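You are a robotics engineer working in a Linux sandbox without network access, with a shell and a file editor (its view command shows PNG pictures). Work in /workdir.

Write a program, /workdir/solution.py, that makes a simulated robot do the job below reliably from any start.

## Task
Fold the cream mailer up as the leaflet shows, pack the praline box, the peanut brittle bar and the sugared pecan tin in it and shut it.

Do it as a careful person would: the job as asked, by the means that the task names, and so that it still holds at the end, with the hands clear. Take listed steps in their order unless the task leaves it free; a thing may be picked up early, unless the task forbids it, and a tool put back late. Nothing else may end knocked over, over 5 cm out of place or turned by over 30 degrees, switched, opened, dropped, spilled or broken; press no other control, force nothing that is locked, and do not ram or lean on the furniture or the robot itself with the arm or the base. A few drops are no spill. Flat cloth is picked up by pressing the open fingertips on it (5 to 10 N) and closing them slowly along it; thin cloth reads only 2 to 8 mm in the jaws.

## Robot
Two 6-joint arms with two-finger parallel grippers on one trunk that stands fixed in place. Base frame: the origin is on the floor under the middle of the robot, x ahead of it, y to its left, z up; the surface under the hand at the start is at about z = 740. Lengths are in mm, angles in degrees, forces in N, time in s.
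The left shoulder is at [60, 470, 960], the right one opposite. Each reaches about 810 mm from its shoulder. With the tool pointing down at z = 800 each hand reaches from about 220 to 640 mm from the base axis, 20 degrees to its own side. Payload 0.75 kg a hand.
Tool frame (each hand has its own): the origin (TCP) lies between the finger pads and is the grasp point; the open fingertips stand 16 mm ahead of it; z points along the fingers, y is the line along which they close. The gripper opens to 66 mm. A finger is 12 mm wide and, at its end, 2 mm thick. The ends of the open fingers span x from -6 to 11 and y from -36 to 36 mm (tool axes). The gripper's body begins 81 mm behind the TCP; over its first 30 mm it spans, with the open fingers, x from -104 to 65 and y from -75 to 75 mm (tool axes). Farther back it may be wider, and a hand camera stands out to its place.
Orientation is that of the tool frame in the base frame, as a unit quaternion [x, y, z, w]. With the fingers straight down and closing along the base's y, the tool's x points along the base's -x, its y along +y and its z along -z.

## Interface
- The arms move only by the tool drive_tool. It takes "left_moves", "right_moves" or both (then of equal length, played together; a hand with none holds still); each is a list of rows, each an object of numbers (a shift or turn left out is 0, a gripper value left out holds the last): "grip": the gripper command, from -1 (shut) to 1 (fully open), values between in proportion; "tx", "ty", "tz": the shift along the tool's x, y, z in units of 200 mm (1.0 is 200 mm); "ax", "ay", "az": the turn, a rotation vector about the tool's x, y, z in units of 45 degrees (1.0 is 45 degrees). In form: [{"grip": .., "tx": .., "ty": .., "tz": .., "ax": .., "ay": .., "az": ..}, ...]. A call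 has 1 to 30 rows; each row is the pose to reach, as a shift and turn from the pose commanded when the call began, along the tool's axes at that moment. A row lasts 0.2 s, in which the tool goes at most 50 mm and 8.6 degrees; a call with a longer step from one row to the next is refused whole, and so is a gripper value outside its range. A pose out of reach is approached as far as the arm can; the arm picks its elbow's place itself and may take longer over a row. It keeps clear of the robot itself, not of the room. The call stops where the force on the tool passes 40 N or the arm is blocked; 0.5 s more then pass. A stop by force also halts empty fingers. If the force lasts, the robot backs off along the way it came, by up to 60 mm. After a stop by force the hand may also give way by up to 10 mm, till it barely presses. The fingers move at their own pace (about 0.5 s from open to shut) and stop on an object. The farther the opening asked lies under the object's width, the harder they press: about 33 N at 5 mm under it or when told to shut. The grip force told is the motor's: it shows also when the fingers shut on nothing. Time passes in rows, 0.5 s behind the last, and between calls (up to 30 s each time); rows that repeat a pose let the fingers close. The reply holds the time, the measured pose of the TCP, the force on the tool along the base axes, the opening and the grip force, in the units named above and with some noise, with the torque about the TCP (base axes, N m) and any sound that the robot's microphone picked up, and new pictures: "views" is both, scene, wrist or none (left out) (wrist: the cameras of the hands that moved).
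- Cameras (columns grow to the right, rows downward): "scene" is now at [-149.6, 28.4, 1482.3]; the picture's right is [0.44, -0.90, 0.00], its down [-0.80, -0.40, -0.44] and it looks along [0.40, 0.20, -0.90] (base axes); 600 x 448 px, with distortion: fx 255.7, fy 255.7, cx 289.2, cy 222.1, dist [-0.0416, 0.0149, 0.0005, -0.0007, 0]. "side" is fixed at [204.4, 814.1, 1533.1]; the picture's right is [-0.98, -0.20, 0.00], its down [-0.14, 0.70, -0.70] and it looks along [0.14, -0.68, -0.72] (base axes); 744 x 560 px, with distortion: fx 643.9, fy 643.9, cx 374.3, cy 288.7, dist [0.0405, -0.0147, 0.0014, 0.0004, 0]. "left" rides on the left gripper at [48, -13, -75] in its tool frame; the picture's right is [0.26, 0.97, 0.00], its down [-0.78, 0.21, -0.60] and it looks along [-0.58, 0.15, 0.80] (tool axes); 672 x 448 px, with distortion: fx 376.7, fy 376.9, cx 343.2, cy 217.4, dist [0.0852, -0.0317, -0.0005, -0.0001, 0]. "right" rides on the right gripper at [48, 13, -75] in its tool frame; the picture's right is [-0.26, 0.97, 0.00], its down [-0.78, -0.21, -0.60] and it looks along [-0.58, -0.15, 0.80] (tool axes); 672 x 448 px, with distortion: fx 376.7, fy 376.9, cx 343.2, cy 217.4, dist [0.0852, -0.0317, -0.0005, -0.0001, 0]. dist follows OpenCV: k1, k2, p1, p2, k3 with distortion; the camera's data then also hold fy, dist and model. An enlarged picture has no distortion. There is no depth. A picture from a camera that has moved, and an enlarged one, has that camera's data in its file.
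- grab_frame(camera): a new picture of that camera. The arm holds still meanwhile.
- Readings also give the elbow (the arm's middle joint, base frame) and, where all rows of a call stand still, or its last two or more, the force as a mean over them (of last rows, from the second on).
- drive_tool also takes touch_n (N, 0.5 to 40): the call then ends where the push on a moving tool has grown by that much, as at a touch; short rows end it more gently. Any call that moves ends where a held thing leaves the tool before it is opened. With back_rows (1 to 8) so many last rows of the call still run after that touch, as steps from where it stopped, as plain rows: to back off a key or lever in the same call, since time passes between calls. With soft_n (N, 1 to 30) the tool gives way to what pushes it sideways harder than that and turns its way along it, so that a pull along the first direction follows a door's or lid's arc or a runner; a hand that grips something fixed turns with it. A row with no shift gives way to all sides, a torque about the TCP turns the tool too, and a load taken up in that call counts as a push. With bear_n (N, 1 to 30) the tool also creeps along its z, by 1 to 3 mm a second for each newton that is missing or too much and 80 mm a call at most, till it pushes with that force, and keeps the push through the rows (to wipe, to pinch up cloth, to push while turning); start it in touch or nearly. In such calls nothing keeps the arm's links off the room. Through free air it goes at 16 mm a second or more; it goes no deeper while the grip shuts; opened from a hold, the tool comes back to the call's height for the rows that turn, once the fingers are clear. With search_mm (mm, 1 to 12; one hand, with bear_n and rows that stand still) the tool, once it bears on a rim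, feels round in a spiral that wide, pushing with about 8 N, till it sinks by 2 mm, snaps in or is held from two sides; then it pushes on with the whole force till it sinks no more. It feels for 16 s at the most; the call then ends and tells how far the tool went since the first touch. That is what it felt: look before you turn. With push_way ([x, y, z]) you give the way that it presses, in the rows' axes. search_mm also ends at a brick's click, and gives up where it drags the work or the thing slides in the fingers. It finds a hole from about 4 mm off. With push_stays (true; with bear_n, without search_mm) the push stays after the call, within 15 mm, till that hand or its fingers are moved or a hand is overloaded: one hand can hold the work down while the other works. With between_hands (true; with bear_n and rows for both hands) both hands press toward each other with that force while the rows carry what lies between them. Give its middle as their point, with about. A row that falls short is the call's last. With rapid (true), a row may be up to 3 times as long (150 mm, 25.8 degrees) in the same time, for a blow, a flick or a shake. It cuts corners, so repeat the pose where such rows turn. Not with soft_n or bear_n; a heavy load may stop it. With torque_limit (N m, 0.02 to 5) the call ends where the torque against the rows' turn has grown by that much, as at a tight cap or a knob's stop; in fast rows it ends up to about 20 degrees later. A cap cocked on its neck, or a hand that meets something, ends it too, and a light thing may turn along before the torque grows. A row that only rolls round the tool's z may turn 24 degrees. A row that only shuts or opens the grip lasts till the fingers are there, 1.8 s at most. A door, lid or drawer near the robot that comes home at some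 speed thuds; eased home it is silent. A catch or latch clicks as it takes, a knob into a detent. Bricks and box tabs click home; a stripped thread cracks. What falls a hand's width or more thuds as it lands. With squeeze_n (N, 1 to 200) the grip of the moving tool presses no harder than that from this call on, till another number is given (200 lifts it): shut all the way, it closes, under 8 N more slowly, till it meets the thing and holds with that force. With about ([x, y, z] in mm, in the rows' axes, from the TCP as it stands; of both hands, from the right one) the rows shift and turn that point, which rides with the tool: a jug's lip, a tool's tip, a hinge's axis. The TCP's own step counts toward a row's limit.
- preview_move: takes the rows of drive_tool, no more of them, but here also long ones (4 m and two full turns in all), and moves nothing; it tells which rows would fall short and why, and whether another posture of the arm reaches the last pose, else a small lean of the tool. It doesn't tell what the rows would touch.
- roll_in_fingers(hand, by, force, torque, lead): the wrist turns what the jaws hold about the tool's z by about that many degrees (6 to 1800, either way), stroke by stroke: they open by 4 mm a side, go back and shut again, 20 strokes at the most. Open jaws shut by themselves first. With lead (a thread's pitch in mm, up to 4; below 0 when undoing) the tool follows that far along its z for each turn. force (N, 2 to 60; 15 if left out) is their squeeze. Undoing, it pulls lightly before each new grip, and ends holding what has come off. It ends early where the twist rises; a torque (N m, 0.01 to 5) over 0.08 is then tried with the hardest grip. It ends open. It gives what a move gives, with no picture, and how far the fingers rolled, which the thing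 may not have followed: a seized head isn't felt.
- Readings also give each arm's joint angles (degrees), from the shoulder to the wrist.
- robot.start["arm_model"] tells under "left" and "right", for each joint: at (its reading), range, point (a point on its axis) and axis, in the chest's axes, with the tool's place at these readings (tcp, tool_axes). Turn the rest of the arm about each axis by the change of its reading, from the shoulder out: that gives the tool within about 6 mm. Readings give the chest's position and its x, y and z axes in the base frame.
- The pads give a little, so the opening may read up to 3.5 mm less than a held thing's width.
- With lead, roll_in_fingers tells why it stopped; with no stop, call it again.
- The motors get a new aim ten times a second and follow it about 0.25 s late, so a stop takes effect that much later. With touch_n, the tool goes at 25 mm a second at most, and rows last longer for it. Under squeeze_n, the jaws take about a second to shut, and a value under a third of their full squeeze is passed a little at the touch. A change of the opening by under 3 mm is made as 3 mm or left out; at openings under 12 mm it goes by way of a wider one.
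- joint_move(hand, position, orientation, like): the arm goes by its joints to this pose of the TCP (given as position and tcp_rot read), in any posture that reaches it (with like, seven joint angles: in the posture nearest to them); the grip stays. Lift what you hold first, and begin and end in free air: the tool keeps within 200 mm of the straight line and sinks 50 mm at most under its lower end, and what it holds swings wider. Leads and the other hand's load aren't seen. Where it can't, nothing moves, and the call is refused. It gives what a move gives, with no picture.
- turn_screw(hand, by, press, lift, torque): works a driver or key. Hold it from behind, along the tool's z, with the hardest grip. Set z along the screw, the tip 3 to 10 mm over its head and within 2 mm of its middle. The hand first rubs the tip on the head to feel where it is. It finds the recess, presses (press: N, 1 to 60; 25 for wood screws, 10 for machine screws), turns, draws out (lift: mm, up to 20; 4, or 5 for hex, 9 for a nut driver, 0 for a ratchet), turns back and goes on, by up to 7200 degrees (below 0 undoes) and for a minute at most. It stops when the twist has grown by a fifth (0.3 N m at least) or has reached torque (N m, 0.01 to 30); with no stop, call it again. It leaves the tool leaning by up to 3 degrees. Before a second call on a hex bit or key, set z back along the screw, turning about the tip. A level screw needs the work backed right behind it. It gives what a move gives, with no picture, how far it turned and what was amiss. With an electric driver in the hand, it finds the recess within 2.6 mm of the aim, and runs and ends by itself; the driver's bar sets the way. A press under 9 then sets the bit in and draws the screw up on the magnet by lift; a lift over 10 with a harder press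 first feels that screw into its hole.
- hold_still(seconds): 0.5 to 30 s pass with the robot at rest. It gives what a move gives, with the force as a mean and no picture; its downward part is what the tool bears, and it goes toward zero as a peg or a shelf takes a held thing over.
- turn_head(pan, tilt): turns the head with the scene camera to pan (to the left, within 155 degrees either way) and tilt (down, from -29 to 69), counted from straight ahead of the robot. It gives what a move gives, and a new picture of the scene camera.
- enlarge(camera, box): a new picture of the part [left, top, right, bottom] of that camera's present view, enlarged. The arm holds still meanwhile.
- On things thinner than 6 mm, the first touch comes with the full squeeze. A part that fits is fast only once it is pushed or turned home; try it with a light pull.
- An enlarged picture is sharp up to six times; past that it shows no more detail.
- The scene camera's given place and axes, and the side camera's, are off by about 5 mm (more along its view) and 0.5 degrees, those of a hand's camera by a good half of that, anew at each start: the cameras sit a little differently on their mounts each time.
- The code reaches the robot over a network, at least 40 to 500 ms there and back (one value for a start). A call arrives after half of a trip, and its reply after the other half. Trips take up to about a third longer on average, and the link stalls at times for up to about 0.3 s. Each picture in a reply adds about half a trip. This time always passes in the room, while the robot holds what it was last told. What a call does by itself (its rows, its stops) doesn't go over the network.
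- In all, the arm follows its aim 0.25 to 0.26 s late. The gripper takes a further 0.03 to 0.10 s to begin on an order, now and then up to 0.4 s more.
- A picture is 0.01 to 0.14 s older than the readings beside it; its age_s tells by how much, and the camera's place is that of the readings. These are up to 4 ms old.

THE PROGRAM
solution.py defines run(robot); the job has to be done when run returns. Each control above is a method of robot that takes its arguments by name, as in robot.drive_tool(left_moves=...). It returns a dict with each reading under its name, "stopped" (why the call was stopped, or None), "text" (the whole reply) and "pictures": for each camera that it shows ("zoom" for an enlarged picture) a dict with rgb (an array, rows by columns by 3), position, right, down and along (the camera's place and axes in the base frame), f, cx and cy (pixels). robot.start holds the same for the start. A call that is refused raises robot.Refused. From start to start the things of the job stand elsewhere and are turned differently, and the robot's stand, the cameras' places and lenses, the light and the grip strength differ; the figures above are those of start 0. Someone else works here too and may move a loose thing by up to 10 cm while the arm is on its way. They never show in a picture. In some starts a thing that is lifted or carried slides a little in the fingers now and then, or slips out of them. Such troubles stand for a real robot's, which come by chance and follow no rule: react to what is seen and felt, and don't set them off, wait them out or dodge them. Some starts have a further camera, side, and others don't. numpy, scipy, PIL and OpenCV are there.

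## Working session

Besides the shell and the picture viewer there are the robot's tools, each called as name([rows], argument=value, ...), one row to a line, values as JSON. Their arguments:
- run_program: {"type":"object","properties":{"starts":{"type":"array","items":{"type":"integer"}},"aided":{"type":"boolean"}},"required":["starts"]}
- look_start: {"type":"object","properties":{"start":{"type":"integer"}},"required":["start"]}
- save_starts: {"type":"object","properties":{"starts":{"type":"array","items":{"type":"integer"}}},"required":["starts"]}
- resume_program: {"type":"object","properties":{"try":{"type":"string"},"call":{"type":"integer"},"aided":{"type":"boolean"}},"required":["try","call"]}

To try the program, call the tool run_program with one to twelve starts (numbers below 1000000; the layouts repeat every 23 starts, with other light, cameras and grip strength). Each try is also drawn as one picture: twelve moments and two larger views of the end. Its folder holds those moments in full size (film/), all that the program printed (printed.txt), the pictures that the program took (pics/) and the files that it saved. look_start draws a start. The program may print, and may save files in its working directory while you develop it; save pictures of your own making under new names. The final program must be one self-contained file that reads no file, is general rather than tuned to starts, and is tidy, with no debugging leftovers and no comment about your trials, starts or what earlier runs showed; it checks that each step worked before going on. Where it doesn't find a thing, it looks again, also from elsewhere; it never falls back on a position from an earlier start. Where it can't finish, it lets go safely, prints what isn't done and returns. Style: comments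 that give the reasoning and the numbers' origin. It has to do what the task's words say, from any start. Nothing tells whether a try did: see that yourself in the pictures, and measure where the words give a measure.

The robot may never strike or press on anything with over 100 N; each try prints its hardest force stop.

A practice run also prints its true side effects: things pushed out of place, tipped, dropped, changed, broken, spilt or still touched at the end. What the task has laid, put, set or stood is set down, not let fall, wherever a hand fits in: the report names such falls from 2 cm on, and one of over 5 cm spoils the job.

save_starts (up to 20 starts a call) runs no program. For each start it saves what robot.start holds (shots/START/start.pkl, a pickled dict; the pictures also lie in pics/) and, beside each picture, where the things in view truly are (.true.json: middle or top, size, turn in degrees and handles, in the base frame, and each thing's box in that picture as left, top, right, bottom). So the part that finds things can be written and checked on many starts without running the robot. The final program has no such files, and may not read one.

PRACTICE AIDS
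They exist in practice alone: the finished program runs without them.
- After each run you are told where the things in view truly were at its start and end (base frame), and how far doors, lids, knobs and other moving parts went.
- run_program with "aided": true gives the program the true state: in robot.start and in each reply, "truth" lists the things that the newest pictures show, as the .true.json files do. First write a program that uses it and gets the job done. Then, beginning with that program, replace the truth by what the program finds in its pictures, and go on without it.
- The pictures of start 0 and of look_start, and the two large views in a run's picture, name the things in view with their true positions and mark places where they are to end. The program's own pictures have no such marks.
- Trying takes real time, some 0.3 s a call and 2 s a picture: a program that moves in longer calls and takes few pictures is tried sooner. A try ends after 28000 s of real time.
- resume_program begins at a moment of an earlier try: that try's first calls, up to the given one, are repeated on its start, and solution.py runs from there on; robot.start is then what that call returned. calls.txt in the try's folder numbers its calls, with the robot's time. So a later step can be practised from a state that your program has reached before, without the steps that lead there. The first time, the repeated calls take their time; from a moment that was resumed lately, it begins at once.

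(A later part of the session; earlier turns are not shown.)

```bash
cd /workdir; cat src/e_place.py src/dev0.py src/chk.py dry.py
```

```text
def block(x, y, z):
    return np.stack(np.meshgrid(np.linspace(*x, 3), np.linspace(*y, 7), np.linspace(*z, 3)), -1).reshape(-1, 3)


# The gripper's rail, its camera and the bracket opposite, from the fingertips (tool axes).
HAND_BODY = np.vstack([block((-23, 15), (-75, 75), (-121, -94)), block((34, 61), (-25, 25), (-112, -87)),
                       block((-116, -41), (-22, 22), (-155, -115))])
STAND_FRONT, STAND_TOP = 180, 833       # the robot's own stand


def level(v):
    return unit(np.asarray(v, float) * [1, 1, 0])


def reaching(along, lean, camera=-1):
    """Fingers that lean back against `along` and close across it; the camera is under (-1) or over them."""
    return axes(sin(lean) * along - cos(lean) * Z, np.cross(Z, along), camera * along)


class Hands(Eyes):
    """Basic moves. Points and axes given to way() are in the mailer's frame."""

    def way(self, p, R=None, width=None, push=(0, 0, 0), step=None):
        M = self.box.R
        return Way(self.box.at(*p), None if R is None else M @ R, width, M @ np.array(push, float), step)

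    def finger_way(self, p, R, width, other, **more):
        """The same for one finger's tip; the second finger lies toward `other` from it."""
        return self.way(p + R[:, 1] * np.sign(R[:, 1] @ other) * width / 2, R, width, **more)

    def stand_gap(self, p, R):
        body = HAND_BODY @ R.T + p
        return np.maximum(body[:, 0] - STAND_FRONT, body[:, 2] - STAND_TOP).min()

    def fits(self, hand, p, R):
        """Whether the arm reaches this pose, clear of its stand, the table and the leaflet."""
        body = HAND_BODY @ R.T + p
        return (joint_room(self.arm[hand].joints(p, R, loose=True)) > 3 and abs(inverse(hand, p, R)[5]) < 162
                and self.stand_gap(p, R) > 18 and body[:, 2].min() > TABLE + 22 and self.leaflet_gap(body) > 8)

    def leaflet_gap(self, points):
        return 999 if self.leaflet is None else -depth_in(self.leaflet, points).max()

    def pause(self, seconds):
        self.call("hold_still", seconds=seconds)

    def feel_down(self, *hands):
        """Sinks till the fingers rest on something, which shows in their falling behind the aim."""
        for depth in (11, 4, 4, 4):
            self.move_both({hand: [Way(self.arm[hand].aim[0] - depth * Z, step=3)] for hand in hands})
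            hands = [hand for hand in hands if self.where(hand)[0][2] - self.arm[hand].aim[0][2] < 2]
            if not hands:
                return
        raise Trouble(f"the {hands[0]} hand feels nothing under it")

    def press(self, hand, force):
        self.feel_down(hand)
        self.move(hand, Way(self.where(hand)[0], push=-force * Z))

    def lift_off(self, height, *hands):
        """The push ends first, or the fingers would drag what they pressed."""
        places = {hand: self.where(hand)[0] for hand in hands}
        self.move_both({hand: [Way(p + 2 * Z), Way(p + height * Z)] for hand, p in places.items()})


class Placer(Hands):
    """Moves the flat blank to where both hands can work it, and the sweets out of its way."""

    def survey(self):
        view = self.overview()
        self.table, self.leaflet = find_table(view, self.box)
        if self.table is None:
            raise Trouble("the table is not to be seen")
        self.items = {name: find_item(view, name, (170, -620), (760, 620)) for name in ITEMS}

    def locate(self, name):
        """An item's place and yaw, from the scene camera or else from a hand's camera."""
        for hand in HANDS:
            self.park(hand)
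        view = self.overview()
        centre, yaw, fit = find_item(view, name, (170, -620), (760, 620))
        for x, y in ((330, 330), (480, 250), (330, -330), (480, -250), (330, 60)):
            if fit > 0.5:
                break
            hand = "left" if y > 0 else "right"
            self.jump(hand, [x, y, TABLE + 280], reaching(level([x, y, 0] - shoulder(hand)), 0))
            centre, yaw, fit = find_item(self.hand_view(hand), name, (170, -620), (760, 620))
            self.park(hand)
        if fit <= 0.5:
            raise Trouble(f"the {name} is not to be seen")
        return centre, yaw

    def grasp(self, hand, name, centre, yaw):
        """A pose that takes the item across its width, and whether it also fits into the mailer."""
        away = level(centre - shoulder(hand))
        turns = (0, 40, -40, 80, -80) if ITEMS[name][0] == ITEMS[name][1] else wrap(yaw - bearing(away) + np.array([0, 180]))
        # Far things need more lean, and long ones then a grip near their end.
        for lean, inset in ((12, 0), (2, 0), (20, 0), (28, 0), (28, 18), (36, 18), (36, 30), (42, 30)):
            for camera in (-1, 1):
                for turn in sorted(turns, key=abs):
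                    along = rot_z(turn) @ away
                    R = reaching(along, lean, camera)
                    p = centre - min(inset, ITEMS[name][0] - ITEMS[name][1]) * along + (4 + 5 * sin(lean)) * Z
                    if self.fits(hand, p, R) and self.fits(hand, p - 90 * R[:, 2], R):
                        return p, R, lean <= 12 and camera < 0
        raise Trouble(f"the {name} is out of reach")

    def take(self, name):
        """Picks the item up by 30 mm. Gives the hand and whether its grip fits into the mailer."""
        centre, yaw = self.locate(name)
        hand = "left" if centre[1] > 0 else "right"
        for attempt in range(4):
            p, R, handy = self.grasp(hand, name, centre, yaw)
            if attempt:
                self.move(hand, Way(self.arm[hand].aim[0] + 30 * Z))
            self.jump(hand, p - 90 * R[:, 2] + 15 * Z, R)
            self.move(hand, Way(p - 70 * R[:, 2], width=66), squeeze_n=200)
            # It may have been moved since the overview, and this camera is the more exact.
            seen, yaw, fit = find_item(self.hand_view(hand), name, centre - 120, centre + 120)
            moved, centre = np.linalg.norm(seen - centre), seen
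            if fit > 0.5 and moved < 15:
                break
            if fit <= 0.5:
                centre, yaw = self.locate(name)
        else:
            raise Trouble(f"the {name} does not stay in view")
        p, facing, handy = self.grasp(hand, name, centre, yaw)
        if np.linalg.norm(rotvec(R.T @ facing)) > 30:
            self.jump(hand, p - 90 * facing[:, 2] + 15 * Z, facing)
        self.move(hand, Way(p - 25 * facing[:, 2], facing), Way(p, step=10))
        # Sweets dent from 7 N on.
        self.move(hand, Way(width=0), Way(), Way(), squeeze_n=5)
        self.carried = (hand, name, facing.T @ (centre - p))
        self.check_load()
        self.move(hand, Way(p + 30 * Z, step=12))
        self.check_load()
        return hand, handy

    def check_load(self):
        hand, name, _ = self.carried
        if abs(self.reading[hand + "_width"] - ITEMS[name][1] + 1) > 5:
            raise Trouble(f"the {name} is not in the {hand} hand as it should be")

    def set_down(self, p):
        """Lowers the load till it stands (the fingers then at p) and opens just clear of it."""
        hand, name, _ = self.carried
        self.move(hand, Way(p + 6 * Z, step=12), Way(p - 2 * Z, step=3), Way())
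        self.check_load()
        self.move(hand, Way(self.where(hand)[0], width=ITEMS[name][1] + 5), Way(), Way(), squeeze_n=200)
        self.carried = None

    def stow(self, keep_clear):
        """Sets the load down on free table beside the work, turned so that it is easy to take again."""
        hand, name, offset = self.carried
        (p, R), arm = self.arm[hand].aim, self.arm[hand]
        others = np.array([centre for other, (centre, _, fit) in self.items.items() if other != name and fit > 0.5] + [9e3 * Z])
        spots = [np.array([x, -SIDE[hand] * y, TABLE]) for x in range(300, 521, 20) for y in range(200, 501, 20)]
        for spot in sorted(spots, key=lambda spot: np.linalg.norm(spot - [400, -SIDE[hand] * 350, TABLE])):
            if (depth_in(self.table, spot) < 70 or self.leaflet_gap(spot) < 130
                    or np.linalg.norm(others - spot, axis=1).min() < 125
                    or np.linalg.norm(keep_clear - spot[:2], axis=1).min() < 95):
                continue
            for turn in (0, 20, -20, 40, -40, 60, -60, 80, -80):
                facing = rot_z(bearing(spot - shoulder(hand)) - bearing(p - shoulder(hand)) + turn) @ R
                end = spot - facing @ offset
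                ways = [Way(end + 30 * Z, facing)]
                try:
                    arm.plan(ways, 24)
                    handy = self.grasp(hand, name, spot, bearing(facing[:, 1]) + 90)[2]
                except Trouble:
                    continue
                if handy and self.fits(hand, end, facing):
                    self.move(hand, *ways)
                    self.set_down(end)
                    self.move(hand, Way(end - 100 * facing[:, 2]))
                    self.items[name] = (spot, bearing(facing[:, 1]) + 90, 1)
                    return
        self.set_down(p - 30 * Z)
        raise Trouble(f"there is no free place for the {name}")

    def clear(self, boxes):
        """Moves every item that lies within a finger's room (40 mm) of the blank at these poses."""
        keep_clear = np.vstack([box.origin[:2] + RIM[1][::2] @ box.R[:2, :2].T for box in boxes])
        for name, (centre, yaw, fit) in self.items.items():
            outline = centre[:2] + item_outline(name, yaw)
            if fit > 0.5 and depth_in(outline, keep_clear).max() > -40:
                self.take(name)
                self.stow(keep_clear)
                return True
        return False

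    def work_place(self):
        """As near x = 378 as the leaflet allows; nearer than 365 the stand is in the hands' way."""
        edge = np.argmax(depth_in(self.table, np.c_[np.arange(400), np.zeros(400)]) > 0)
        # A finger must not meet the table's edge just outside the blank's.
        wanted = 378 if edge < 254 else edge + 98
        best = (-np.inf,)
        for y in (0, -10, 10, -20, 20):
            for x in np.arange(wanted, 340, -1):
                box = Mailer([x, y, TABLE], rot_z(WORK_YAW))
                if self.leaflet_gap(np.vstack(blank_shape(box))) > 5:
                    best = max(best, (min(x, 370) - abs(y) / 9 - y / 1000, box))
                    break
        return best[1] if len(best) > 1 else box

    def route(self, goal):
        """Poses from here to the goal. The blank turns about its middle and keeps off the leaflet."""
        middle, turn = np.array([0, 45, 0]), wrap(goal.yaw - self.box.yaw)
        start, shift = self.box.at(*middle), goal.at(*middle) - self.box.at(*middle)
        count = int(max(abs(turn) / 3, np.linalg.norm(shift) / 8)) + 1
        boxes = [self.box]
        for u in np.arange(1, count + 1) / count:
            R = rot_z(self.box.yaw + u * turn)
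            box = Mailer(start + u * shift - R @ middle, R)
            box.origin[0] -= max(5 - self.leaflet_gap(np.vstack(blank_shape(box))), 0)
            boxes.append(box)
        return boxes

    def drag(self, route):
        """Slides the blank along as much of the route as both hands, pressed on it, can follow.

        One hand cannot turn it: the table's friction acts out at the panels' corners.
        """
        spots = [(s * x, y, CARD) for s in (-1, 1) for x, y in ((65, 0), (125, 0), (190, 0), (65, 75), (60, 150), (65, -75), (30, 220))]

        def poses(hand, spot):
            for box in route:
                p = box.at(*spot)
                R = reaching(level(p - shoulder(hand)), 30)
                if not self.fits(hand, p, R) or depth_in(self.table, p) < 15 or -SIDE[hand] * p[1] < -190:
                    return
                yield p, R

        left, right = ([list(poses(hand, spot)) for spot in spots] for hand in HANDS)
        best = (1.0,)
        for a in left:
            for b in right:
                apart = [p[1] - q[1] > 80 and np.linalg.norm(p - q) > 150 for (p, _), (q, _) in zip(a, b)]
                count = (apart + [False]).index(False)
                if count and count - abs(np.linalg.norm(a[0][0] - b[0][0]) - 250) / 1000 > best[0]:
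                    best = (count - abs(np.linalg.norm(a[0][0] - b[0][0]) - 250) / 1000, a[:count], b[:count])
        if len(best) == 1:
            raise Trouble("the hands find no place to press the blank")
        paths = dict(zip(HANDS, best[1:]))
        for hand, path in paths.items():
            self.jump(hand, path[0][0] + 90 * Z, path[0][1])
        self.move_both({hand: [Way(path[0][0] + 10 * Z, width=0)] for hand, path in paths.items()})
        self.feel_down(*HANDS)
        ways = {}
        for hand, path in paths.items():
            off = self.where(hand)[0] - path[0][0]
            places = np.array([p + off for p, _ in path])
            # Card slides on the table at half the force that presses it.
            pulls = [3.5 * step / max(np.linalg.norm(step), 3) - 7 * Z for step in np.diff(places, axis=0)]
            ways[hand] = [Way(places[0], push=-7 * Z)] + [Way(p, R, push=pull) for p, (_, R), pull in zip(places[1:], path[1:], pulls)]
        self.move_both(ways)
        self.move_both({hand: [Way(2 * way[-1].p - self.where(hand)[0], push=way[-1].push, step=3)] for hand, way in ways.items()})
        self.lift_off(90, *HANDS)

    def place(self):
        for _ in range(14):
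            for hand in HANDS:
                self.park(hand)
            self.look_flat()
            self.survey()
            goal = self.work_place()
            route = self.route(goal)
            if self.clear(route):
                continue
            off = self.box.origin - goal.origin
            if abs(off[0]) < 3.5 and abs(off[1]) < 10 and abs(wrap(self.box.yaw - goal.yaw)) < 2.5:
                return
            self.drag(route)
        raise Trouble("the blank does not get to its place")
import pickle,os,sys
DRY=os.environ.get('DRY')
np.set_printoptions(precision=1,suppress=True,linewidth=200)
class Count:
    def __init__(s,robot): s._r=robot; s.n=0; s.start=robot.start; s.Refused=robot.Refused; s.log=[]
    def __getattr__(s,name):
        def f(**k):
            s.n+=1; r=getattr(s._r,name)(**k)
            if r['pictures']: s.log.append((s.n,r))
            for l in r['text'].split('\n'):
                if any(w in l for w in ('sound','heard','click','thud')): print('   ',s.n,l)
            return r
        return f
def myname(n): return n[13:].replace('lid wing','wing').replace('wall top','top').replace(' wall','').replace(' flap','')
def short(n): return ''.join(w[0] for w in n.replace('wing','W').replace('top','T').replace('tuck','K').replace('lid','D').split())
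KNOWN={}; LAST={}
def pivot(n):
    P=PANELS[n]; y={'front ear':-76.1,'back ear':76.4,'wing':147.9}.get(n.split(' ',1)[-1],P[1][1]); return P[1][0],y,1.5
def true_mailer(T,known=KNOWN):
    ms=[t for t in T if t['name']=='cream mailer']; parts={myname(t['name']):t for t in T if 'now' in t}
    known.update({n:t['now'] for n,t in parts.items()})
    if not ms: return None,parts,None
    m=ms[0]
    hid=[]
    for n in parts:
        k=PANELS[n][0]
        while k!='floor':
            if k not in parts and k not in hid: hid.append(k)
            k=PANELS[k][0]
    mk=lambda x:Mailer(x[:3],rot_z(x[3])@rot([x[4],x[5],0]),{**known,**dict(zip(hid,x[6:]))})
    def res(x):
        b=mk(x); F=b.frames(); o=[b.at(0,0,1.5)-m['centre'],[wrap(x[3]-m['yaw']),np.hypot(x[4],x[5])-m['tilt']],[.003*(v-known.get(k,0)) for k,v in zip(hid,x[6:])]]
        for n,t in parts.items(): o+=[F[n][0]@pivot(n)+F[n][1]-t['pivot'],60*(F[n][0]@PANELS[n][2]-t['axis'])]
        return np.concatenate(o)
    x=least_squares(res,[*m['centre'],m['yaw'],-m['tilt']-.01,0.01,*[known.get(k,0) for k in hid]],loss='soft_l1').x
    if m['tilt']<.6 and abs(x[2]-740)<1.5: x[2]=740; x[4:6]=0
    x[6:]=wrap(x[6:]-60)+60; known.update(zip(hid,x[6:]))
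    return mk(x),parts,m
def truth(g,pic=False,tag=''):
    if pic: g.call('grab_frame',camera='scene')
    if 'truth' not in g.reading: return
    b,parts,m=true_mailer(g.reading['truth'])
    if b is None: print('  no mailer',tag); return g.box
    print(f"  #{g.robot.n} {tag} t{g.reading['t']:.0f}",b.origin[:2],round(b.yaw,1),f"tilt{m['tilt']}" if m['tilt'] else '',' '.join(f"{short(n)}{'=' if n in parts else '~'}{v:.0f}" for n,v in b.angles.items() if abs(v)>1.5 and abs(v-LAST.get(n,0))>.8 or short(n) in 'fbDK')); LAST.update({n:v for n,v in b.angles.items() if abs(v-LAST.get(n,0))>.8})
    return b
def show(g,h,b,tag=''):
    p,R=g.where(h); print(f'  #{g.robot.n}',tag,h[0],b.local(p),'err',(p-g.arm[h].aim[0])@b.R,'F',np.round(np.array(g.reading[h+'_contact_force'])@b.R),'w',g.reading[h+'_width'])
def lean(x,y,close):
    """tool leaning to mailer x, y by these angles"""
    return axes([-np.tan(np.radians(x)),-np.tan(np.radians(y)),-1],np.array(close,float))
class DevRig(Rig):
    states={}
    rd={}
    def keep(s):
        s.rd[s.robot.n]={k:v for k,v in s.reading.items() if k not in ('pictures','arm_model')}; pickle.dump(s.rd,open('readings.pkl','wb'))
        s.states[s.robot.n]=({h:dict(a.__dict__) for h,a in s.arm.items()},dict(KNOWN),dict(getattr(s,'extra',{}))); pickle.dump(s.states,open('states.pkl','wb'))
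    def call(s,*a,**k): r=Rig.call(s,*a,**k); s.keep(); return r
    def jump(s,*a,**k): Rig.jump(s,*a,**k); s.keep()
def resume(robot,run,call):
    import glob
    g=DevRig.__new__(DevRig); g.robot=Count(robot); g.reading=robot.start; g.robot.n=call
    st,kn,g.extra=pickle.load(open(glob.glob(f'/workdir/runs/{run:03d}_*')[0]+'/states.pkl','rb'))[call]; KNOWN.update({k:wrap(v-60)+60 for k,v in kn.items()})
    g.arm={h:Arm.__new__(Arm) for h in HANDS}
    for h in HANDS: g.arm[h].__dict__.update(st[h])
    return g
START=pickle.load(open('/workdir/shots/4/start.pkl','rb'))
def setup(robot,park=True):
    g=DevRig(Count(robot)); g.arm['left'].zero=np.array([.27,-.86,.72,1.01,-1.1,.15]); g.arm['right'].zero=np.array([.16,-.43,.36,.81,-1.1,5.17])
    g.arm['left'].shift=-4.4*Z; g.arm['right'].shift=-5.2*Z
    if park:
        D=axes(-Z,Y); g.jump('left',[330,350,950],D); g.jump('right',[330,-350,950],D); g.call('turn_head',pan=0,tilt=55)
    return g
def snap(g,C,cam='side',w=130):
    p=START['pictures'].get(cam) if cam=='side' else None
    if p is None: p=[r for n,r in g.robot.log if cam in r['pictures']][-1]['pictures'][cam]
    d=C-p['position']; z=d@p['along']; u,v=p['cx']+p['f']*(d@p['right'])/z,p['cy']+p['f']*(d@p['down'])/z; w=w*1.8*p['f']/z
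    g.call('enlarge',camera=cam,box=[int(u-w),int(v-w*.75),int(u+w),int(v+w*.75)])
def touch(g,h,p,R=None,width=None,force=0,above=12):
    g.move(h,Way(p+above*Z,R,width),Way(p-1*Z,step=3))
    for i in range(6):
        q=g.where(h)[0]
        if q[2]-g.arm[h].aim[0][2]>2: break
        g.move(h,Way(g.arm[h].aim[0]-3*Z,step=3))
    q=g.where(h)[0]
    if force: g.move(h,Way(q,push=-force*Z))
    return q
def tipzoom(g,h,s,w=66,r=45):
    """enlarge the hand camera around the fingertip on tool side s"""
    p=START['pictures'][h]; st=START; R=Rotation.from_quat(st[h+'_tcp_rot']).as_matrix()
    d=st[h+'_position']+R@(TIP+[0,s*w/2,-3])-p['position']; z=d@p['along']; u,v=p['cx']+p['f']*(d@p['right'])/z,p['cy']+p['f']*(d@p['down'])/z
    g.call('enlarge',camera=h,box=[int(u-r*4/3),int(v-r),int(u+r*4/3),int(v+r)])
def handsnap(g,h,C,w=25):
    p=g.call('grab_frame',camera=h)['pictures'][h]
    d=C-p['position']; z=d@p['along']; u,v=p['cx']+p['f']*(d@p['right'])/z,p['cy']+p['f']*(d@p['down'])/z; w=max(w*p['f']/z,56)
    u=np.clip(u,w,671-w); v=np.clip(v,w*.75,447-w*.75)
    g.call('enlarge',camera=h,box=[int(u-w),int(v-w*.75),int(u+w),int(v+w*.75)])
from scipy.spatial import cKDTree
def _box(x,y,z,n=5,m=9): return np.array([[a,b,c] for a in np.linspace(*x,n) for b in np.linspace(*y,m) for c in np.linspace(*z,n)],float)
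_HP={}
def hand_parts(w):
    w=round(w)
    if w in _HP: return _HP[w]
    P={'rail':_box((-19,19),(-75,75),(-106,-79),4,16),'body':_box((-37,28),(-30,30),(-140,-90),4,5),'dummy':_box((-112,-37),(-22,22),(-140,-100),6,4),'wrist':_box((-26,28),(-28,28),(-225,-140),5,4),'cam':_box((38,65),(-25,25),(-97,-72),3,5)}
    P={k:v-TIP for k,v in P.items()}
    for s in (-1,1):
        f=lambda ds:np.array([[a*(5.5+.32*min(d,68)),s*(w/2+(1-c)*.1*d+c*(2+.42*min(d,68))),-d] for d in ds for a in np.linspace(-1,1,5) for c in (0,.5,1)])
        P[f'f{s:+d}']=f(np.arange(24,95,4)); P[f't{s:+d}']=f(np.arange(0,24,3))
    _HP[w]=P; return P
_SDF={}
def _sdf(n):
    if n not in _SDF:
        im=np.zeros((1000,1000),'u1'); cv2.fillPoly(im,[np.round((PANELS[n][3]+500)*8).astype(int)],1,shift=3)
        _SDF[n]=cv2.distanceTransform(1-im,cv2.DIST_L2,5)-cv2.distanceTransform(im,cv2.DIST_L2,5)
    return _SDF[n]
def gaps(h,p,R,w,b=None,other=None,skip=()):
    out={}; F=b.frames() if b is not None else {}
    if other is not None: tree=cKDTree(np.vstack(list(hand_parts(other[2]).values()))@other[1].T+other[0])
    for k,v in hand_parts(w).items():
        P=v@R.T+p
        if k[0]!='t': out[k+'/table']=P[:,2].min()-740
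        out[k+'/stand']=np.maximum(P[:,0]-180,P[:,2]-833).min()-8
        for n,(A,t) in F.items():
            if n in skip or (k[0],n) in skip: continue
            L=(P-t)@A; dz=np.maximum(abs(L[:,2]-1.5)-1.5,0); i=np.clip(np.round(L[:,:2]+500).astype(int),0,999); e=_sdf(n)[i[:,1],i[:,0]]
            d=np.hypot(np.maximum(e,0),dz); j=(e<0)&(dz<4)
            if j.any() and (L[e<0,2].max()>1.5>L[e<0,2].min()): d=np.r_[d,-min(-e[j].min(),L[e<0,2].max(),3-L[e<0,2].min())]
            out[k+'/'+short(n)]=d.min()
        if other is not None: out[k+'/other']=tree.query(P)[0].min()-10
    out['room']=joint_room(inverse(h,p,R))
    return out
def near(h,p,R,w,b=None,other=None,lim=5,skip=()):
    return ', '.join(f'{k} {d:.0f}' for k,d in gaps(h,p,R,w,b,other,skip).items() if d<lim)
def draw(b,hands,name='/workdir/tmp/a.png',views=((20,35),(-90,0),(0,0),(0,90))):
    ims=[]
    for az,el in views:
        V=np.array([[1,0,0],[0,-sin(el),-cos(el)],[0,cos(el),-sin(el)]])@rot_z(az)@rot_z(90); c=b.at(0,20,70)
        pr=lambda P:np.round((P-c)@V.T[:,:2]*1.0+[260,210]).astype(int)
        im=np.full((400,520,3),255,'u1')
        for n,(A,t) in b.frames().items(): cv2.polylines(im,[pr(np.c_[PANELS[n][3],np.full(len(PANELS[n][3]),1.5)]@A.T+t)],True,(0,120,200),1)
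        for (p,R,w),col in zip(hands,((200,0,0),(0,150,0))):
            for v in hand_parts(w).values(): cv2.polylines(im,[cv2.convexHull(pr(v@R.T+p))],True,col,1)
        ims.append(im)
    cv2.imwrite(name,np.vstack([np.hstack(ims[:2]),np.hstack(ims[2:])]))
"""kinematic dry run of solution.py: catches typos and reach errors"""
import pickle,sys,json,os,numpy as np
from scipy.spatial.transform import Rotation as Ro
def box(x,y,z): return np.array([[a,b,c] for a in np.linspace(*x,5) for b in np.linspace(*y,5) for c in np.linspace(*z,5)],float)
HP=np.vstack([box((-19,19),(-75,75),(-106,-79)),box((-37,28),(-30,30),(-140,-90)),box((-105,-37),(-22,22),(-140,-100)),box((-26,28),(-28,28),(-225,-140)),box((38,65),(-25,25),(-97,-72))])
class Fake:
    class Refused(Exception): pass
    def __init__(s,n):
        s.start=pickle.load(open(f'/workdir/shots/{n}/start.pkl','rb')); s.start['truth']=json.load(open(f'/workdir/shots/{n}/pics/000_scene.true.json'))['things']; s.r=dict(s.start); s.start['truth'][0]['centre'][0]+=float(os.environ.get('DX',0))
    def joint_move(s,hand,position,orientation,like=None):
        s.r[hand+'_position']=list(position); s.r[hand+'_tcp_rot']=list(orientation); return dict(s.r)
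    def drive_tool(s,**k):
        for h in ('left','right'):
            if h+'_moves' in k:
                a=np.array([[0]*6]+[[w.get(n,0) for n in ('tx','ty','tz','ax','ay','az')] for w in k[h+'_moves']]); assert len(a)<=31
                d=np.linalg.norm(np.diff(a[:,:3],axis=0),axis=1).max()*200; Q=Ro.from_rotvec(a[:,3:]*45,degrees=True); t=np.degrees((Q[:-1].inv()*Q[1:]).magnitude().max())
                assert d<50 and t<8.6,(d,t)
                R=Ro.from_quat(s.r[h+'_tcp_rot'])
                for row,qq in zip(a,Q):
                    P=(R*qq).apply(HP)+s.r[h+'_position']+R.apply(row[:3]*200); c=np.maximum(P[:,0]-180,P[:,2]-833).min()
                    if c<5: print('stand',h,round(c),file=sys.stderr); break
                pass; s.r[h+'_position']=(s.r[h+'_position']+R.apply(a[-1,:3]*200)).tolist(); s.r[h+'_tcp_rot']=(R*Q[-1]).as_quat().tolist()
        return dict(s.r)
    def preview_move(s,**k): return {**s.r,'text':'every row is in reach'}
    def __getattr__(s,n): return lambda **k: dict(s.r)
os.environ['DRY']='1'
import runpy,io,contextlib
os.chdir('/workdir/tmp')
f=runpy.run_path('/workdir/solution.py')['run']
F=Fake(int(sys.argv[1]) if len(sys.argv)==2 else 4)
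import re,glob
m=re.search(r'begin\(robot,(\d+),(\d+)\)',open('/workdir/solution.py').read())
if m:
    d=glob.glob(f'/workdir/runs/{int(m[1]):03d}_*')[0]; F.r.update(pickle.load(open(d+'/readings.pkl','rb'))[int(m[2])]); F.start=dict(F.r)
    for h,a in pickle.load(open(d+'/states.pkl','rb'))[int(m[2])][0].items():
        p,R=a['sent']; F.r[h+'_position']=(p-R@[4,0,15]).tolist(); F.r[h+'_tcp_rot']=Ro.from_matrix(R).as_quat().tolist()
with contextlib.redirect_stdout(sys.stdout if os.environ.get("V") else io.StringIO()): f(F)
print('dry ok')
```

```bash
cd /workdir; cat src/c_skills.py
```

```text
def leaning(side, out, back):
    """Direction of fingers whose wrist leans to the hand's own side and toward the lid."""
    return unit([-side * np.tan(np.radians(out)), -np.tan(np.radians(back)), -1])


class Job(DevRig):

    def way(self, p, R=None, width=None, push=(0, 0, 0), step=None):
        """A Way given in the mailer's frame."""
        M = self.box.R
        return Way(self.box.at(*p), None if R is None else M @ R, width, M @ np.array(push, float), step)

    def finger_way(self, p, R, width, other, **more):
        """The same for one finger's tip; the second finger lies toward `other` from it."""
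        return self.way(p + R[:, 1] * np.sign(R[:, 1] @ other) * width / 2, R, width, **more)

    def feel_down(self, hand):
        """Sinks till the fingers rest on something; gives their place."""
        arm = self.arm[hand]
        for depth in (12, 4, 4):
            self.move(hand, Way(arm.aim[0] - depth * Z, step=3))
            p = self.where(hand)[0]
            if DRY:
                return p + 4 * Z
            if p[2] - arm.aim[0][2] > 2:
                return p
        raise Trouble(f"the {hand} hand feels nothing under it")

    def press(self, hand, force):
        self.move(hand, Way(self.feel_down(hand), push=-force * Z))

    def hold(self, hand, x, y, R, force=22, width=0, above=120):
        self.move(hand, self.way([x, y, above], R, width), self.way([x, y, CARD + 8]))
        self.press(hand, force)

    def leave(self, hand, height=110, along=0):
        """Draws the hand back along its fingers, then up and out to its own side."""
        p, R = self.where(hand)
        back = p + 2 * Z - along * R[:, 2]
        x, y, z = self.box.local(back)
        z = max(z, height)
        self.move(hand, Way(p + 2 * Z), Way(back), self.way([x, y, z]), Way(self.box.at(SIDE[hand] * 230, y, z), loose=True))

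    def enter(self, hand, way, height=110):
        """Takes up the posture beside the mailer, then comes in over `way` and down to it."""
        x, y, z = self.box.local(way.p)
        z = max(z, height)
        self.jump(hand, self.box.at(SIDE[hand] * 230, y, z + 20), way.R, self.arm[hand].joints(way.p, way.R))
        self.move(hand, Way(self.box.at(x, y, z), way.R, way.width, loose=True), way)

    def lift_off(self, hand, height):
        p = self.where(hand)[0]
        self.move(hand, Way(p + 2 * Z), Way(p + height * Z))

    def drag(self, hand, goal):
        """Slides the flat blank to `goal` under two pressed fingertips."""
        angle = wrap(goal.yaw - self.box.yaw)
        turn = rot_z(angle)
        away = unit((goal.origin + self.box.origin - 2 * shoulder(hand)) * [1, 1, 0])
        R = rot_z(-angle / 2) @ axes(sin(25) * away - cos(25) * Z, np.cross(Z, away), -away)
        self.hold(hand, 0, 0, self.box.R.T @ R, 6, 66, 30)
        p, R = self.where(hand)
        end = goal.origin + turn @ (p - self.box.origin)
        drag = 3 * (end - p) / max(np.linalg.norm(end - p), 3)
        aim, facing = end, turn @ R
        for _ in range(3):
            self.move(hand, Way(aim, facing, push=drag - 6 * Z, step=8), Way(push=drag - 6 * Z))
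            now, held = self.where(hand)
            lag, twist = (end - now) * [1, 1, 0], rotvec(turn @ R @ held.T)[2]
            print('lag', lag, round(twist, 1))
            if DRY or np.linalg.norm(lag) < 2 and abs(twist) < 1:
                break
            aim, facing = aim + lag, rot_z(twist) @ facing
        self.move(hand, Way(*self.where(hand)))
        self.lift_off(hand, 30)
        self.box = goal

    def scoop(self, hand, hinge, inward, length, camera, angle):
        """Lifts a flat panel's edge with one finger, to `angle` about the crease through `hinge`.

        Gives the function for the finger's further way: tip(angle, radius).
        """
        R = axes(sin(15) * inward - cos(15) * Z, inward, camera)

        def tip(a, r, R=R, width=66, **more):
            return self.finger_way(hinge + r * (sin(a) * Z - cos(a) * inward), R, width, inward, **more)

        start = tip(0, length + 6)
        self.enter(hand, Way(start.p + 8 * Z, start.R, 66), 50)
        z = self.feel_down(hand)[2] - start.p[2]
        print('z', round(z, 1))
        self.arm[hand].shift[2] -= 0 if DRY else z

        def lift(*angles):
            for a in angles:
                chord, across = cos(a) * inward - sin(a) * Z, sin(a) * inward + cos(a) * Z
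                yield tip(a, length, step=1.2 + a / 6,
                          push=np.interp(a, (20, 60) if abs(inward[1]) > 0.5 else (8, 25), (6.5, 2 if abs(inward[1]) > 0.5 else 3.5)) * chord + min(a / 15, 1, 22 / a) * 280 / length * across)

        nudge = np.degrees(7 / length)
        for again in (False, True):
            self.move(hand, tip(0, length + 4, push=-2 * Z, step=3), tip(0, length, push=-2 * Z, step=2),
                      Way(push=self.box.R @ (7.5 * inward - 3 * Z)))
            self.near(hand, 'edge')
            if not again:
                self.move(hand, *lift(nudge / 4, nudge / 2, nudge))
                self.look('nudge', False)
                self.move(hand, tip(nudge / 4, length, push=3 * inward, step=2), tip(nudge / 4, length + 5, step=3))
                self.look('gap', False)
        self.move(hand, *lift(*[a for a in (1, 2, 4, 6, 9, 12, 16, 20, 25, 30, 35, 40, 50, 60, 70, 80) if a <= angle]))
        self.look('lifted', False); show(self, hand, self.box); self.near(hand, 'lifted')
        return tip

    def bend_back(self, hand):
        s, holder = SIDE[hand], OTHER[hand]
        self.enter(holder, self.way([-s * 42, 69, CARD + 8], axes(leaning(-s, 31, 18), rot_z(-s * 12) @ X, -Y), 0), 50)
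        self.press(holder, 24)
        self.look('held')
        tip = self.scoop(hand, np.array([s * 15, 44, 0]), Y, 150.3, s * X, 80)
        self.expect(self.box.angles['back'] > 50, 'lift')
        self.call('hold_still', seconds=10)
        self.move(hand, *[tip(a, 150.3, step=14) for a in (70, 60, 50, 44)], tip(40, 170))
        self.leave(holder, 30)
        self.leave(hand, 150)
        self.look('bent')

    def fold_front(self, hand):
        s, holder = SIDE[hand], OTHER[hand]
        tilt = self.box.angles['back']
        R = axes(leaning(-s, 38, 0), Y, -s * X)
        arc = lambda a: [-s * 12, 77 - 74 * cos(a), CARD + 74 * sin(a)]
        self.enter(holder, self.way(arc(tilt + 12), R, 66), 120)
        self.move(holder, *[self.way(arc(a), step=8) for a in np.linspace(tilt, 6, 5)])
        self.press(holder, 26)
        self.look('floor down')
        tip = self.scoop(hand, np.array([s * 22, -44, 0]), Y, 62.3, s * X, 60)
        self.expect(self.box.angles['front'] > 40, 'lift')
        self.move(hand, *[tip(a, 62.3, step=8) for a in (50, 40, 30)], tip(25, 75))
        self.hop(holder, self.way([-s * 20, 23, CARD + 8], axes(leaning(-s, 28, 9), X, Y), 0), 24)
        self.look('moved')
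        self.push_front(hand)

    def slide(self, hand, shift):
        p = self.where(hand)[0]
        self.move(hand, Way(p, push=-8 * Z), Way(p + shift, push=4 * unit(shift) - 8 * Z, step=8), Way(push=-8 * Z))
        self.box = Mailer(self.box.origin + (self.where(hand)[0] - p) * [1, 1, 0], self.box.R, self.box.angles)
        self.move(hand, Way(self.where(hand)[0], push=-16 * Z))

    def hop(self, hand, way, force):
        self.lift_off(hand, 8)
        self.move(hand, way)
        self.press(hand, force)

    def push_front(self, hand):
        s = SIDE[hand]
        hinge, rest = np.array([s * 22, -44, CARD / 2]), self.box.angles['front']

        def tip(a, off=0, depth=14, force=1, **more):
            lean = np.interp(a, (60, 110), (30, 15))
            R = axes(leaning(s, np.interp(a, (60, 110), (0, 20)), -lean), Y, s * X)
            along, across = sin(a) * Z - cos(a) * Y, sin(a) * Y + cos(a) * Z
            steep = min(a, 90 - lean)
            down = cos(90 - lean - steep) * along + sin(90 - lean - steep) * across
            p = hinge + 62.3 * along - CARD / 2 * across - depth * down - off * Y
            return self.finger_way(p, R, np.interp(a, (90, 120), (66, 40)), Y, step=7,
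                                   push=force * min(a - rest, a / 2) / 10 * (across - np.interp(a, (90, 125), (0.7, 0)) * along))

        self.move(hand, tip(rest, 12), tip(rest, 1))
        for part in ((40, 50, 60), (70, 80, 90), (100, 110, 120), (130, 137, 142)):
            self.move(hand, *[tip(a) for a in part if a > rest + 3])
            self.look(part[-1], False); show(self, hand, self.box)
        self.near(hand, 'over', front=141, back=47)
        self.call('hold_still', seconds=10)
        snap(self, self.box.at(0, 0, 40), w=130)
        self.move(hand, *[tip(a, force=(a - 85) / 56) for a in (130, 115, 100, 85)], tip(70, force=0))
        self.move(hand, Way(self.arm[hand].aim[0] + 60 * Z))
        self.look('released')

    def fold_back(self, hand):
        s, holder = SIDE[hand], OTHER[hand]
        rest = self.box.angles['back']
        flat = Mailer([0, 0, 0], np.eye(3))

        def grip(a, off=0, width=None, force=0, facing=None):
            z = -s * sin(62) * X - cos(62) * Y
            p = flat.folded({'back': a}).on('lid', s * (62 + off), 171, CARD / 2)
            R = rot(max(a, facing or 0) * X) @ axes(z, Z, Y)
            return self.way(p, R, width, force * np.interp(a, (50, 90, 143), (1, 3, 5)) * -Z, step=12)

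        self.enter(hand, grip(rest, 88, 66, facing=68))
        self.move(hand, grip(rest, 0, 66, facing=68), grip(44, 0, 50, facing=58), grip(49, 0, 25), Way(width=0), Way(), Way(), Way())
        self.look('pinched', False); show(self, hand, self.box); self.near(hand, 'pinched', ('lid', 'tuck', 'left wing'), back=50)
        self.leave(holder, 50)
        for part in ((60, 70, 80), (90, 100), (110, 120), (130, 137, 143)):
            self.move(hand, *[grip(a, force=1) for a in part])
            self.look(part[-1], False); show(self, hand, self.box); self.near(hand, part[-1], ('lid', 'tuck', 'left wing'), back=part[-1])
        self.call('hold_still', seconds=10)
        snap(self, self.box.at(0, 0, 40), w=130)
        self.move(hand, *[grip(a, force=(a - 85) / 56) for a in (130, 115, 100, 85)])
        self.move(hand, Way(width=50), Way(), Way(), grip(85, 95))
        self.look('released')

    def hold_wall(self, hand):
        s, rest = SIDE[hand], self.box.angles['front']

        def grip(a, r, width, **more):
            R = rot((90 - a) * X) @ axes(leaning(s, 20, 0), Y, -s * X)
            return self.way(np.array([s * 45, -44, CARD / 2]) + (r - 36) * 0.36 * s * X + r * (sin(a) * Z - cos(a) * Y), R, width, **more)

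        self.enter(hand, grip(rest, 75, 36), 90)
        self.move(hand, grip(rest, 36, 36), Way(width=0), Way(), Way(), grip(89, 36, 0, step=3))
        self.move(hand, Way(self.where(hand)[0], push=-14 * Z))
        self.look('wall held', False); show(self, hand, self.box)

    def let_go(self, hand):
        self.move(hand, Way(self.where(hand)[0]), Way(width=30), Way(), Way())
        self.leave(hand, 100, 45)

    def fold_ear(self, hand, wall, first):
        s, name = SIDE[hand], f"{hand} {wall} ear"
        end = 1 if wall == "back" else -1

        def tip(a, force=3, off=0, out=0):
            swing = np.interp(a, (0, 150), (10, -15))
            z = np.array([-s * sin(51) * cos(swing), -end * sin(51) * sin(swing), -cos(51)])
            R = self.box.R @ axes(z, X, -Y)
            A, t = self.box.folded({name: a, wall: np.interp(a, (0, 90), (self.box.angles[wall], 90))}).frames()[name]
            across = A[:, 2]
            off += 5.5 * abs(across @ R[:, 0]) + 2 * abs(across @ R[:, 1])
            p = A @ [s * (119.8 + out), end * 66, 0] + t - off * across
            inward = np.interp(a, (80, 120), (0, 1)) * (across @ self.box.R[:, 1]) * self.box.R[:, 1]
            return Way(p, R, 0, force * (across - inward), step=7)

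        rest = self.box.angles[name]
        away = tip(rest, 0, 10, 45)
        if first:
            self.enter(hand, away, 90)
        else:
            self.move(hand, Way(away.p, away.R))
        self.move(hand, tip(rest, 0, 8))
        self.near(hand, 'ear start')
        for part in ((0, 15, 30), (45, 60, 75, 90), (105, 120, 135, 145)):
            self.move(hand, *[tip(a) for a in part if a >= rest])
            self.look(part[-1], False); show(self, hand, self.box)
        self.near(hand, 'ear end', **{name: 150})
        self.call('hold_still', seconds=5)
        self.look('held', False)
        self.move(hand, *[tip(a, 0) for a in (130, 110, 90, 70)])
        self.move(hand, self.way([s * 165, 0, 25]))
        self.look('released')

    def raise_side(self, hand):
        s = SIDE[hand]
        tip = self.scoop(hand, np.array([s * 93.3, -22, 0]), -s * X, 128.7, Y, 30)
        self.move(hand, *[tip(a, 128.7, step=12) for a in (20, 12)], tip(10, 142))
        self.look('side bent')

    def side_way(self, hand, a, leading=False, off=0, force=1):
        """A finger behind the side flap's free edge; `a` is the inner wall's angle from flat."""
        s = SIDE[hand]
        lean = np.interp(a, (100, 180), (20, 0))
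        R = self.box.R @ axes(leaning(s, lean, np.interp(a, (40, 100), (0, -8))), X, Y)
        A, t = self.box.folded(self.rolled(hand, a)).frames()[hand + " inner"]
        inward = R[:, 1] * np.sign(R[:, 1] @ self.box.R @ (-s * X))
        face = unit(R[:, 2] - 0.42 * leading * inward)
        down = face if face @ A[:, 2] < 0 and a < 120 else -s * A[:, 0]
        p = A @ [s * 222, -18, 0] + t + 15 * down - (off + 2 * leading * (a < 180)) * inward
        width = 66 if a < 195 else self.box.local(p)[0] * -s + 97
        push = force * np.interp(a, (10, 90, 100, 130, 180, 270), (0.5, 1.2, 3, 2, 2.5, 4)) * A[:, 2]
        push = push - force * s * np.interp(a, (45, 70, 150, 180, 200), (2.5, 0, 0, -1.5, 0)) * A[:, 0]
        return Way(p + (-1 if leading else 1) * width / 2 * inward, R, width, push, step=8)

    def rolled(self, hand, a):
        roll = max(a - 90, 0)
        return {hand + " outer": min(a, 90), hand + " top": np.interp(roll, (0, 90, 120, 180), (0, 80, 100, 90)),
                hand + " inner": np.interp(roll, (0, 90, 120, 180), (0, 10, 20, 90))}

    def side_go(self, hand, *angles, **more):
        self.move(hand, *[self.side_way(hand, a, **more) for a in angles])
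        self.call('grab_frame', camera=hand); self.look(angles[-1], False); show(self, hand, self.box); self.near(hand, angles[-1], [('t', hand + ' inner')], **self.rolled(hand, angles[-1]))

    def stand_side(self, hand):
        rest = self.box.angles[hand + " outer"]
        first = self.side_way(hand, rest, off=14, force=0)
        self.move(hand, Way(first.p, first.R), self.side_way(hand, rest, off=1, force=0))
        self.side_go(hand, *[a for a in (rest, 16, 20, 25, 30, 40, 50, 60, 70, 80, 90) if a >= rest])
        self.side_go(hand, 100, 110)
        self.call('hold_still', seconds=5)
        self.move(hand, *[self.side_way(hand, a, force=0) for a in (90, 75, 60, 45)], self.side_way(hand, 40, off=8, force=0))
        self.move(hand, Way(self.arm[hand].aim[0] + 60 * Z))
        self.look('stood')

    def roll_side(self, hand):
        rest = 50 if DRY else sum(self.box.angles[f"{hand} {name}"] for name in ("outer", "top", "inner"))
        first = self.side_way(hand, rest, True, off=14, force=0)
        self.move(hand, Way(first.p + 45 * Z, first.R), first, self.side_way(hand, rest, True, off=1, force=0))
        for part in ([rest] + [a for a in (45, 52, 60, 70, 80, 90) if a > rest], (100, 110, 120, 135, 150, 165, 180), (190, 200, 210, 220, 230, 240)):
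            self.side_go(hand, *part, leading=True)
        self.lock_side(hand)

    def lock_side(self, hand):
        out = SIDE[hand] * self.box.R[:, 0]
        self.side_go(hand, 250, 260, 270, leading=True)
        self.move(hand, Way(self.where(hand)[0], width=0, push=3 * out), *[Way(push=3 * out)] * 3)
        self.look('squeezed', False); show(self, hand, self.box)
        p = self.where(hand)[0]
        for squeeze, force in ((12, 18), (12, 26), (18, 32)):
            self.move(hand, *[Way(p, push=7 * out - force * Z)] * 4, squeeze_n=squeeze)
            self.look(f'down {force}', False); show(self, hand, self.box); print(self.reading[hand + '_grasp_force'])
        self.move(hand, Way(self.where(hand)[0]))
        self.move(hand, Way(width=40), Way(), Way(), squeeze_n=200)

    def where(self, hand):
        return self.arm[hand].aim if DRY else Rig.where(self, hand)

    def expect(self, ok, what):
        if not ok and not DRY:
            raise Trouble(what)

    def near(self, hand, tag='', skip=(), **angles):
        if DRY:
            a, o = self.arm[hand], self.arm[OTHER[hand]]
            b = self.box.folded({k.replace('_', ' '): v for k, v in angles.items()})
            sk = [('t', 'floor'), ('f', 'floor')]
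            print('near', tag, hand[0], near(hand, *a.aim, max(a.width, 3), b, (*o.aim, o.width), skip=sk + list(skip)), 'q', np.round(a.q), '| other', near(OTHER[hand], *o.aim, o.width, b, skip=sk), file=sys.stderr)

    def look(self, tag='', pic=True):
        if DRY:
            self.box = self.box.folded({'bent': {'back': 38}, 'moved': {'front': 27}, 'side bent': {'right outer': 12, 'left outer': 12}}.get(tag, {})) if hasattr(self, 'box') else truth(self)
        if not DRY or not hasattr(self, 'box'):
            b = truth(self, pic, tag)
            self.seen = b
            if not pic and hasattr(self, 'box'):
                self.box = self.box.folded(b.angles)
            elif b.R[2, 2] > 0.9995:
                self.box = Mailer(np.r_[b.origin[:2], 740], rot_z(b.yaw), b.angles)
            else:       # raised about the back crease: where the floor will come down
                R = rot_z(b.yaw)
                self.box = Mailer(np.r_[(b.at(0, 44, 1.5) - R @ [0, 44, 1.5])[:2], 740], R, b.angles)
        self.extra = {'box': (self.box.origin, self.box.R, self.box.angles)}
        self.keep()


def begin(robot, run=None, call=None):
    g = resume(robot, run, call) if run else setup(robot)
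    g.__class__ = Job
    if run:
        g.box = Mailer(*g.extra['box'])
    else:
        g.look(pic=False)
    return g
```

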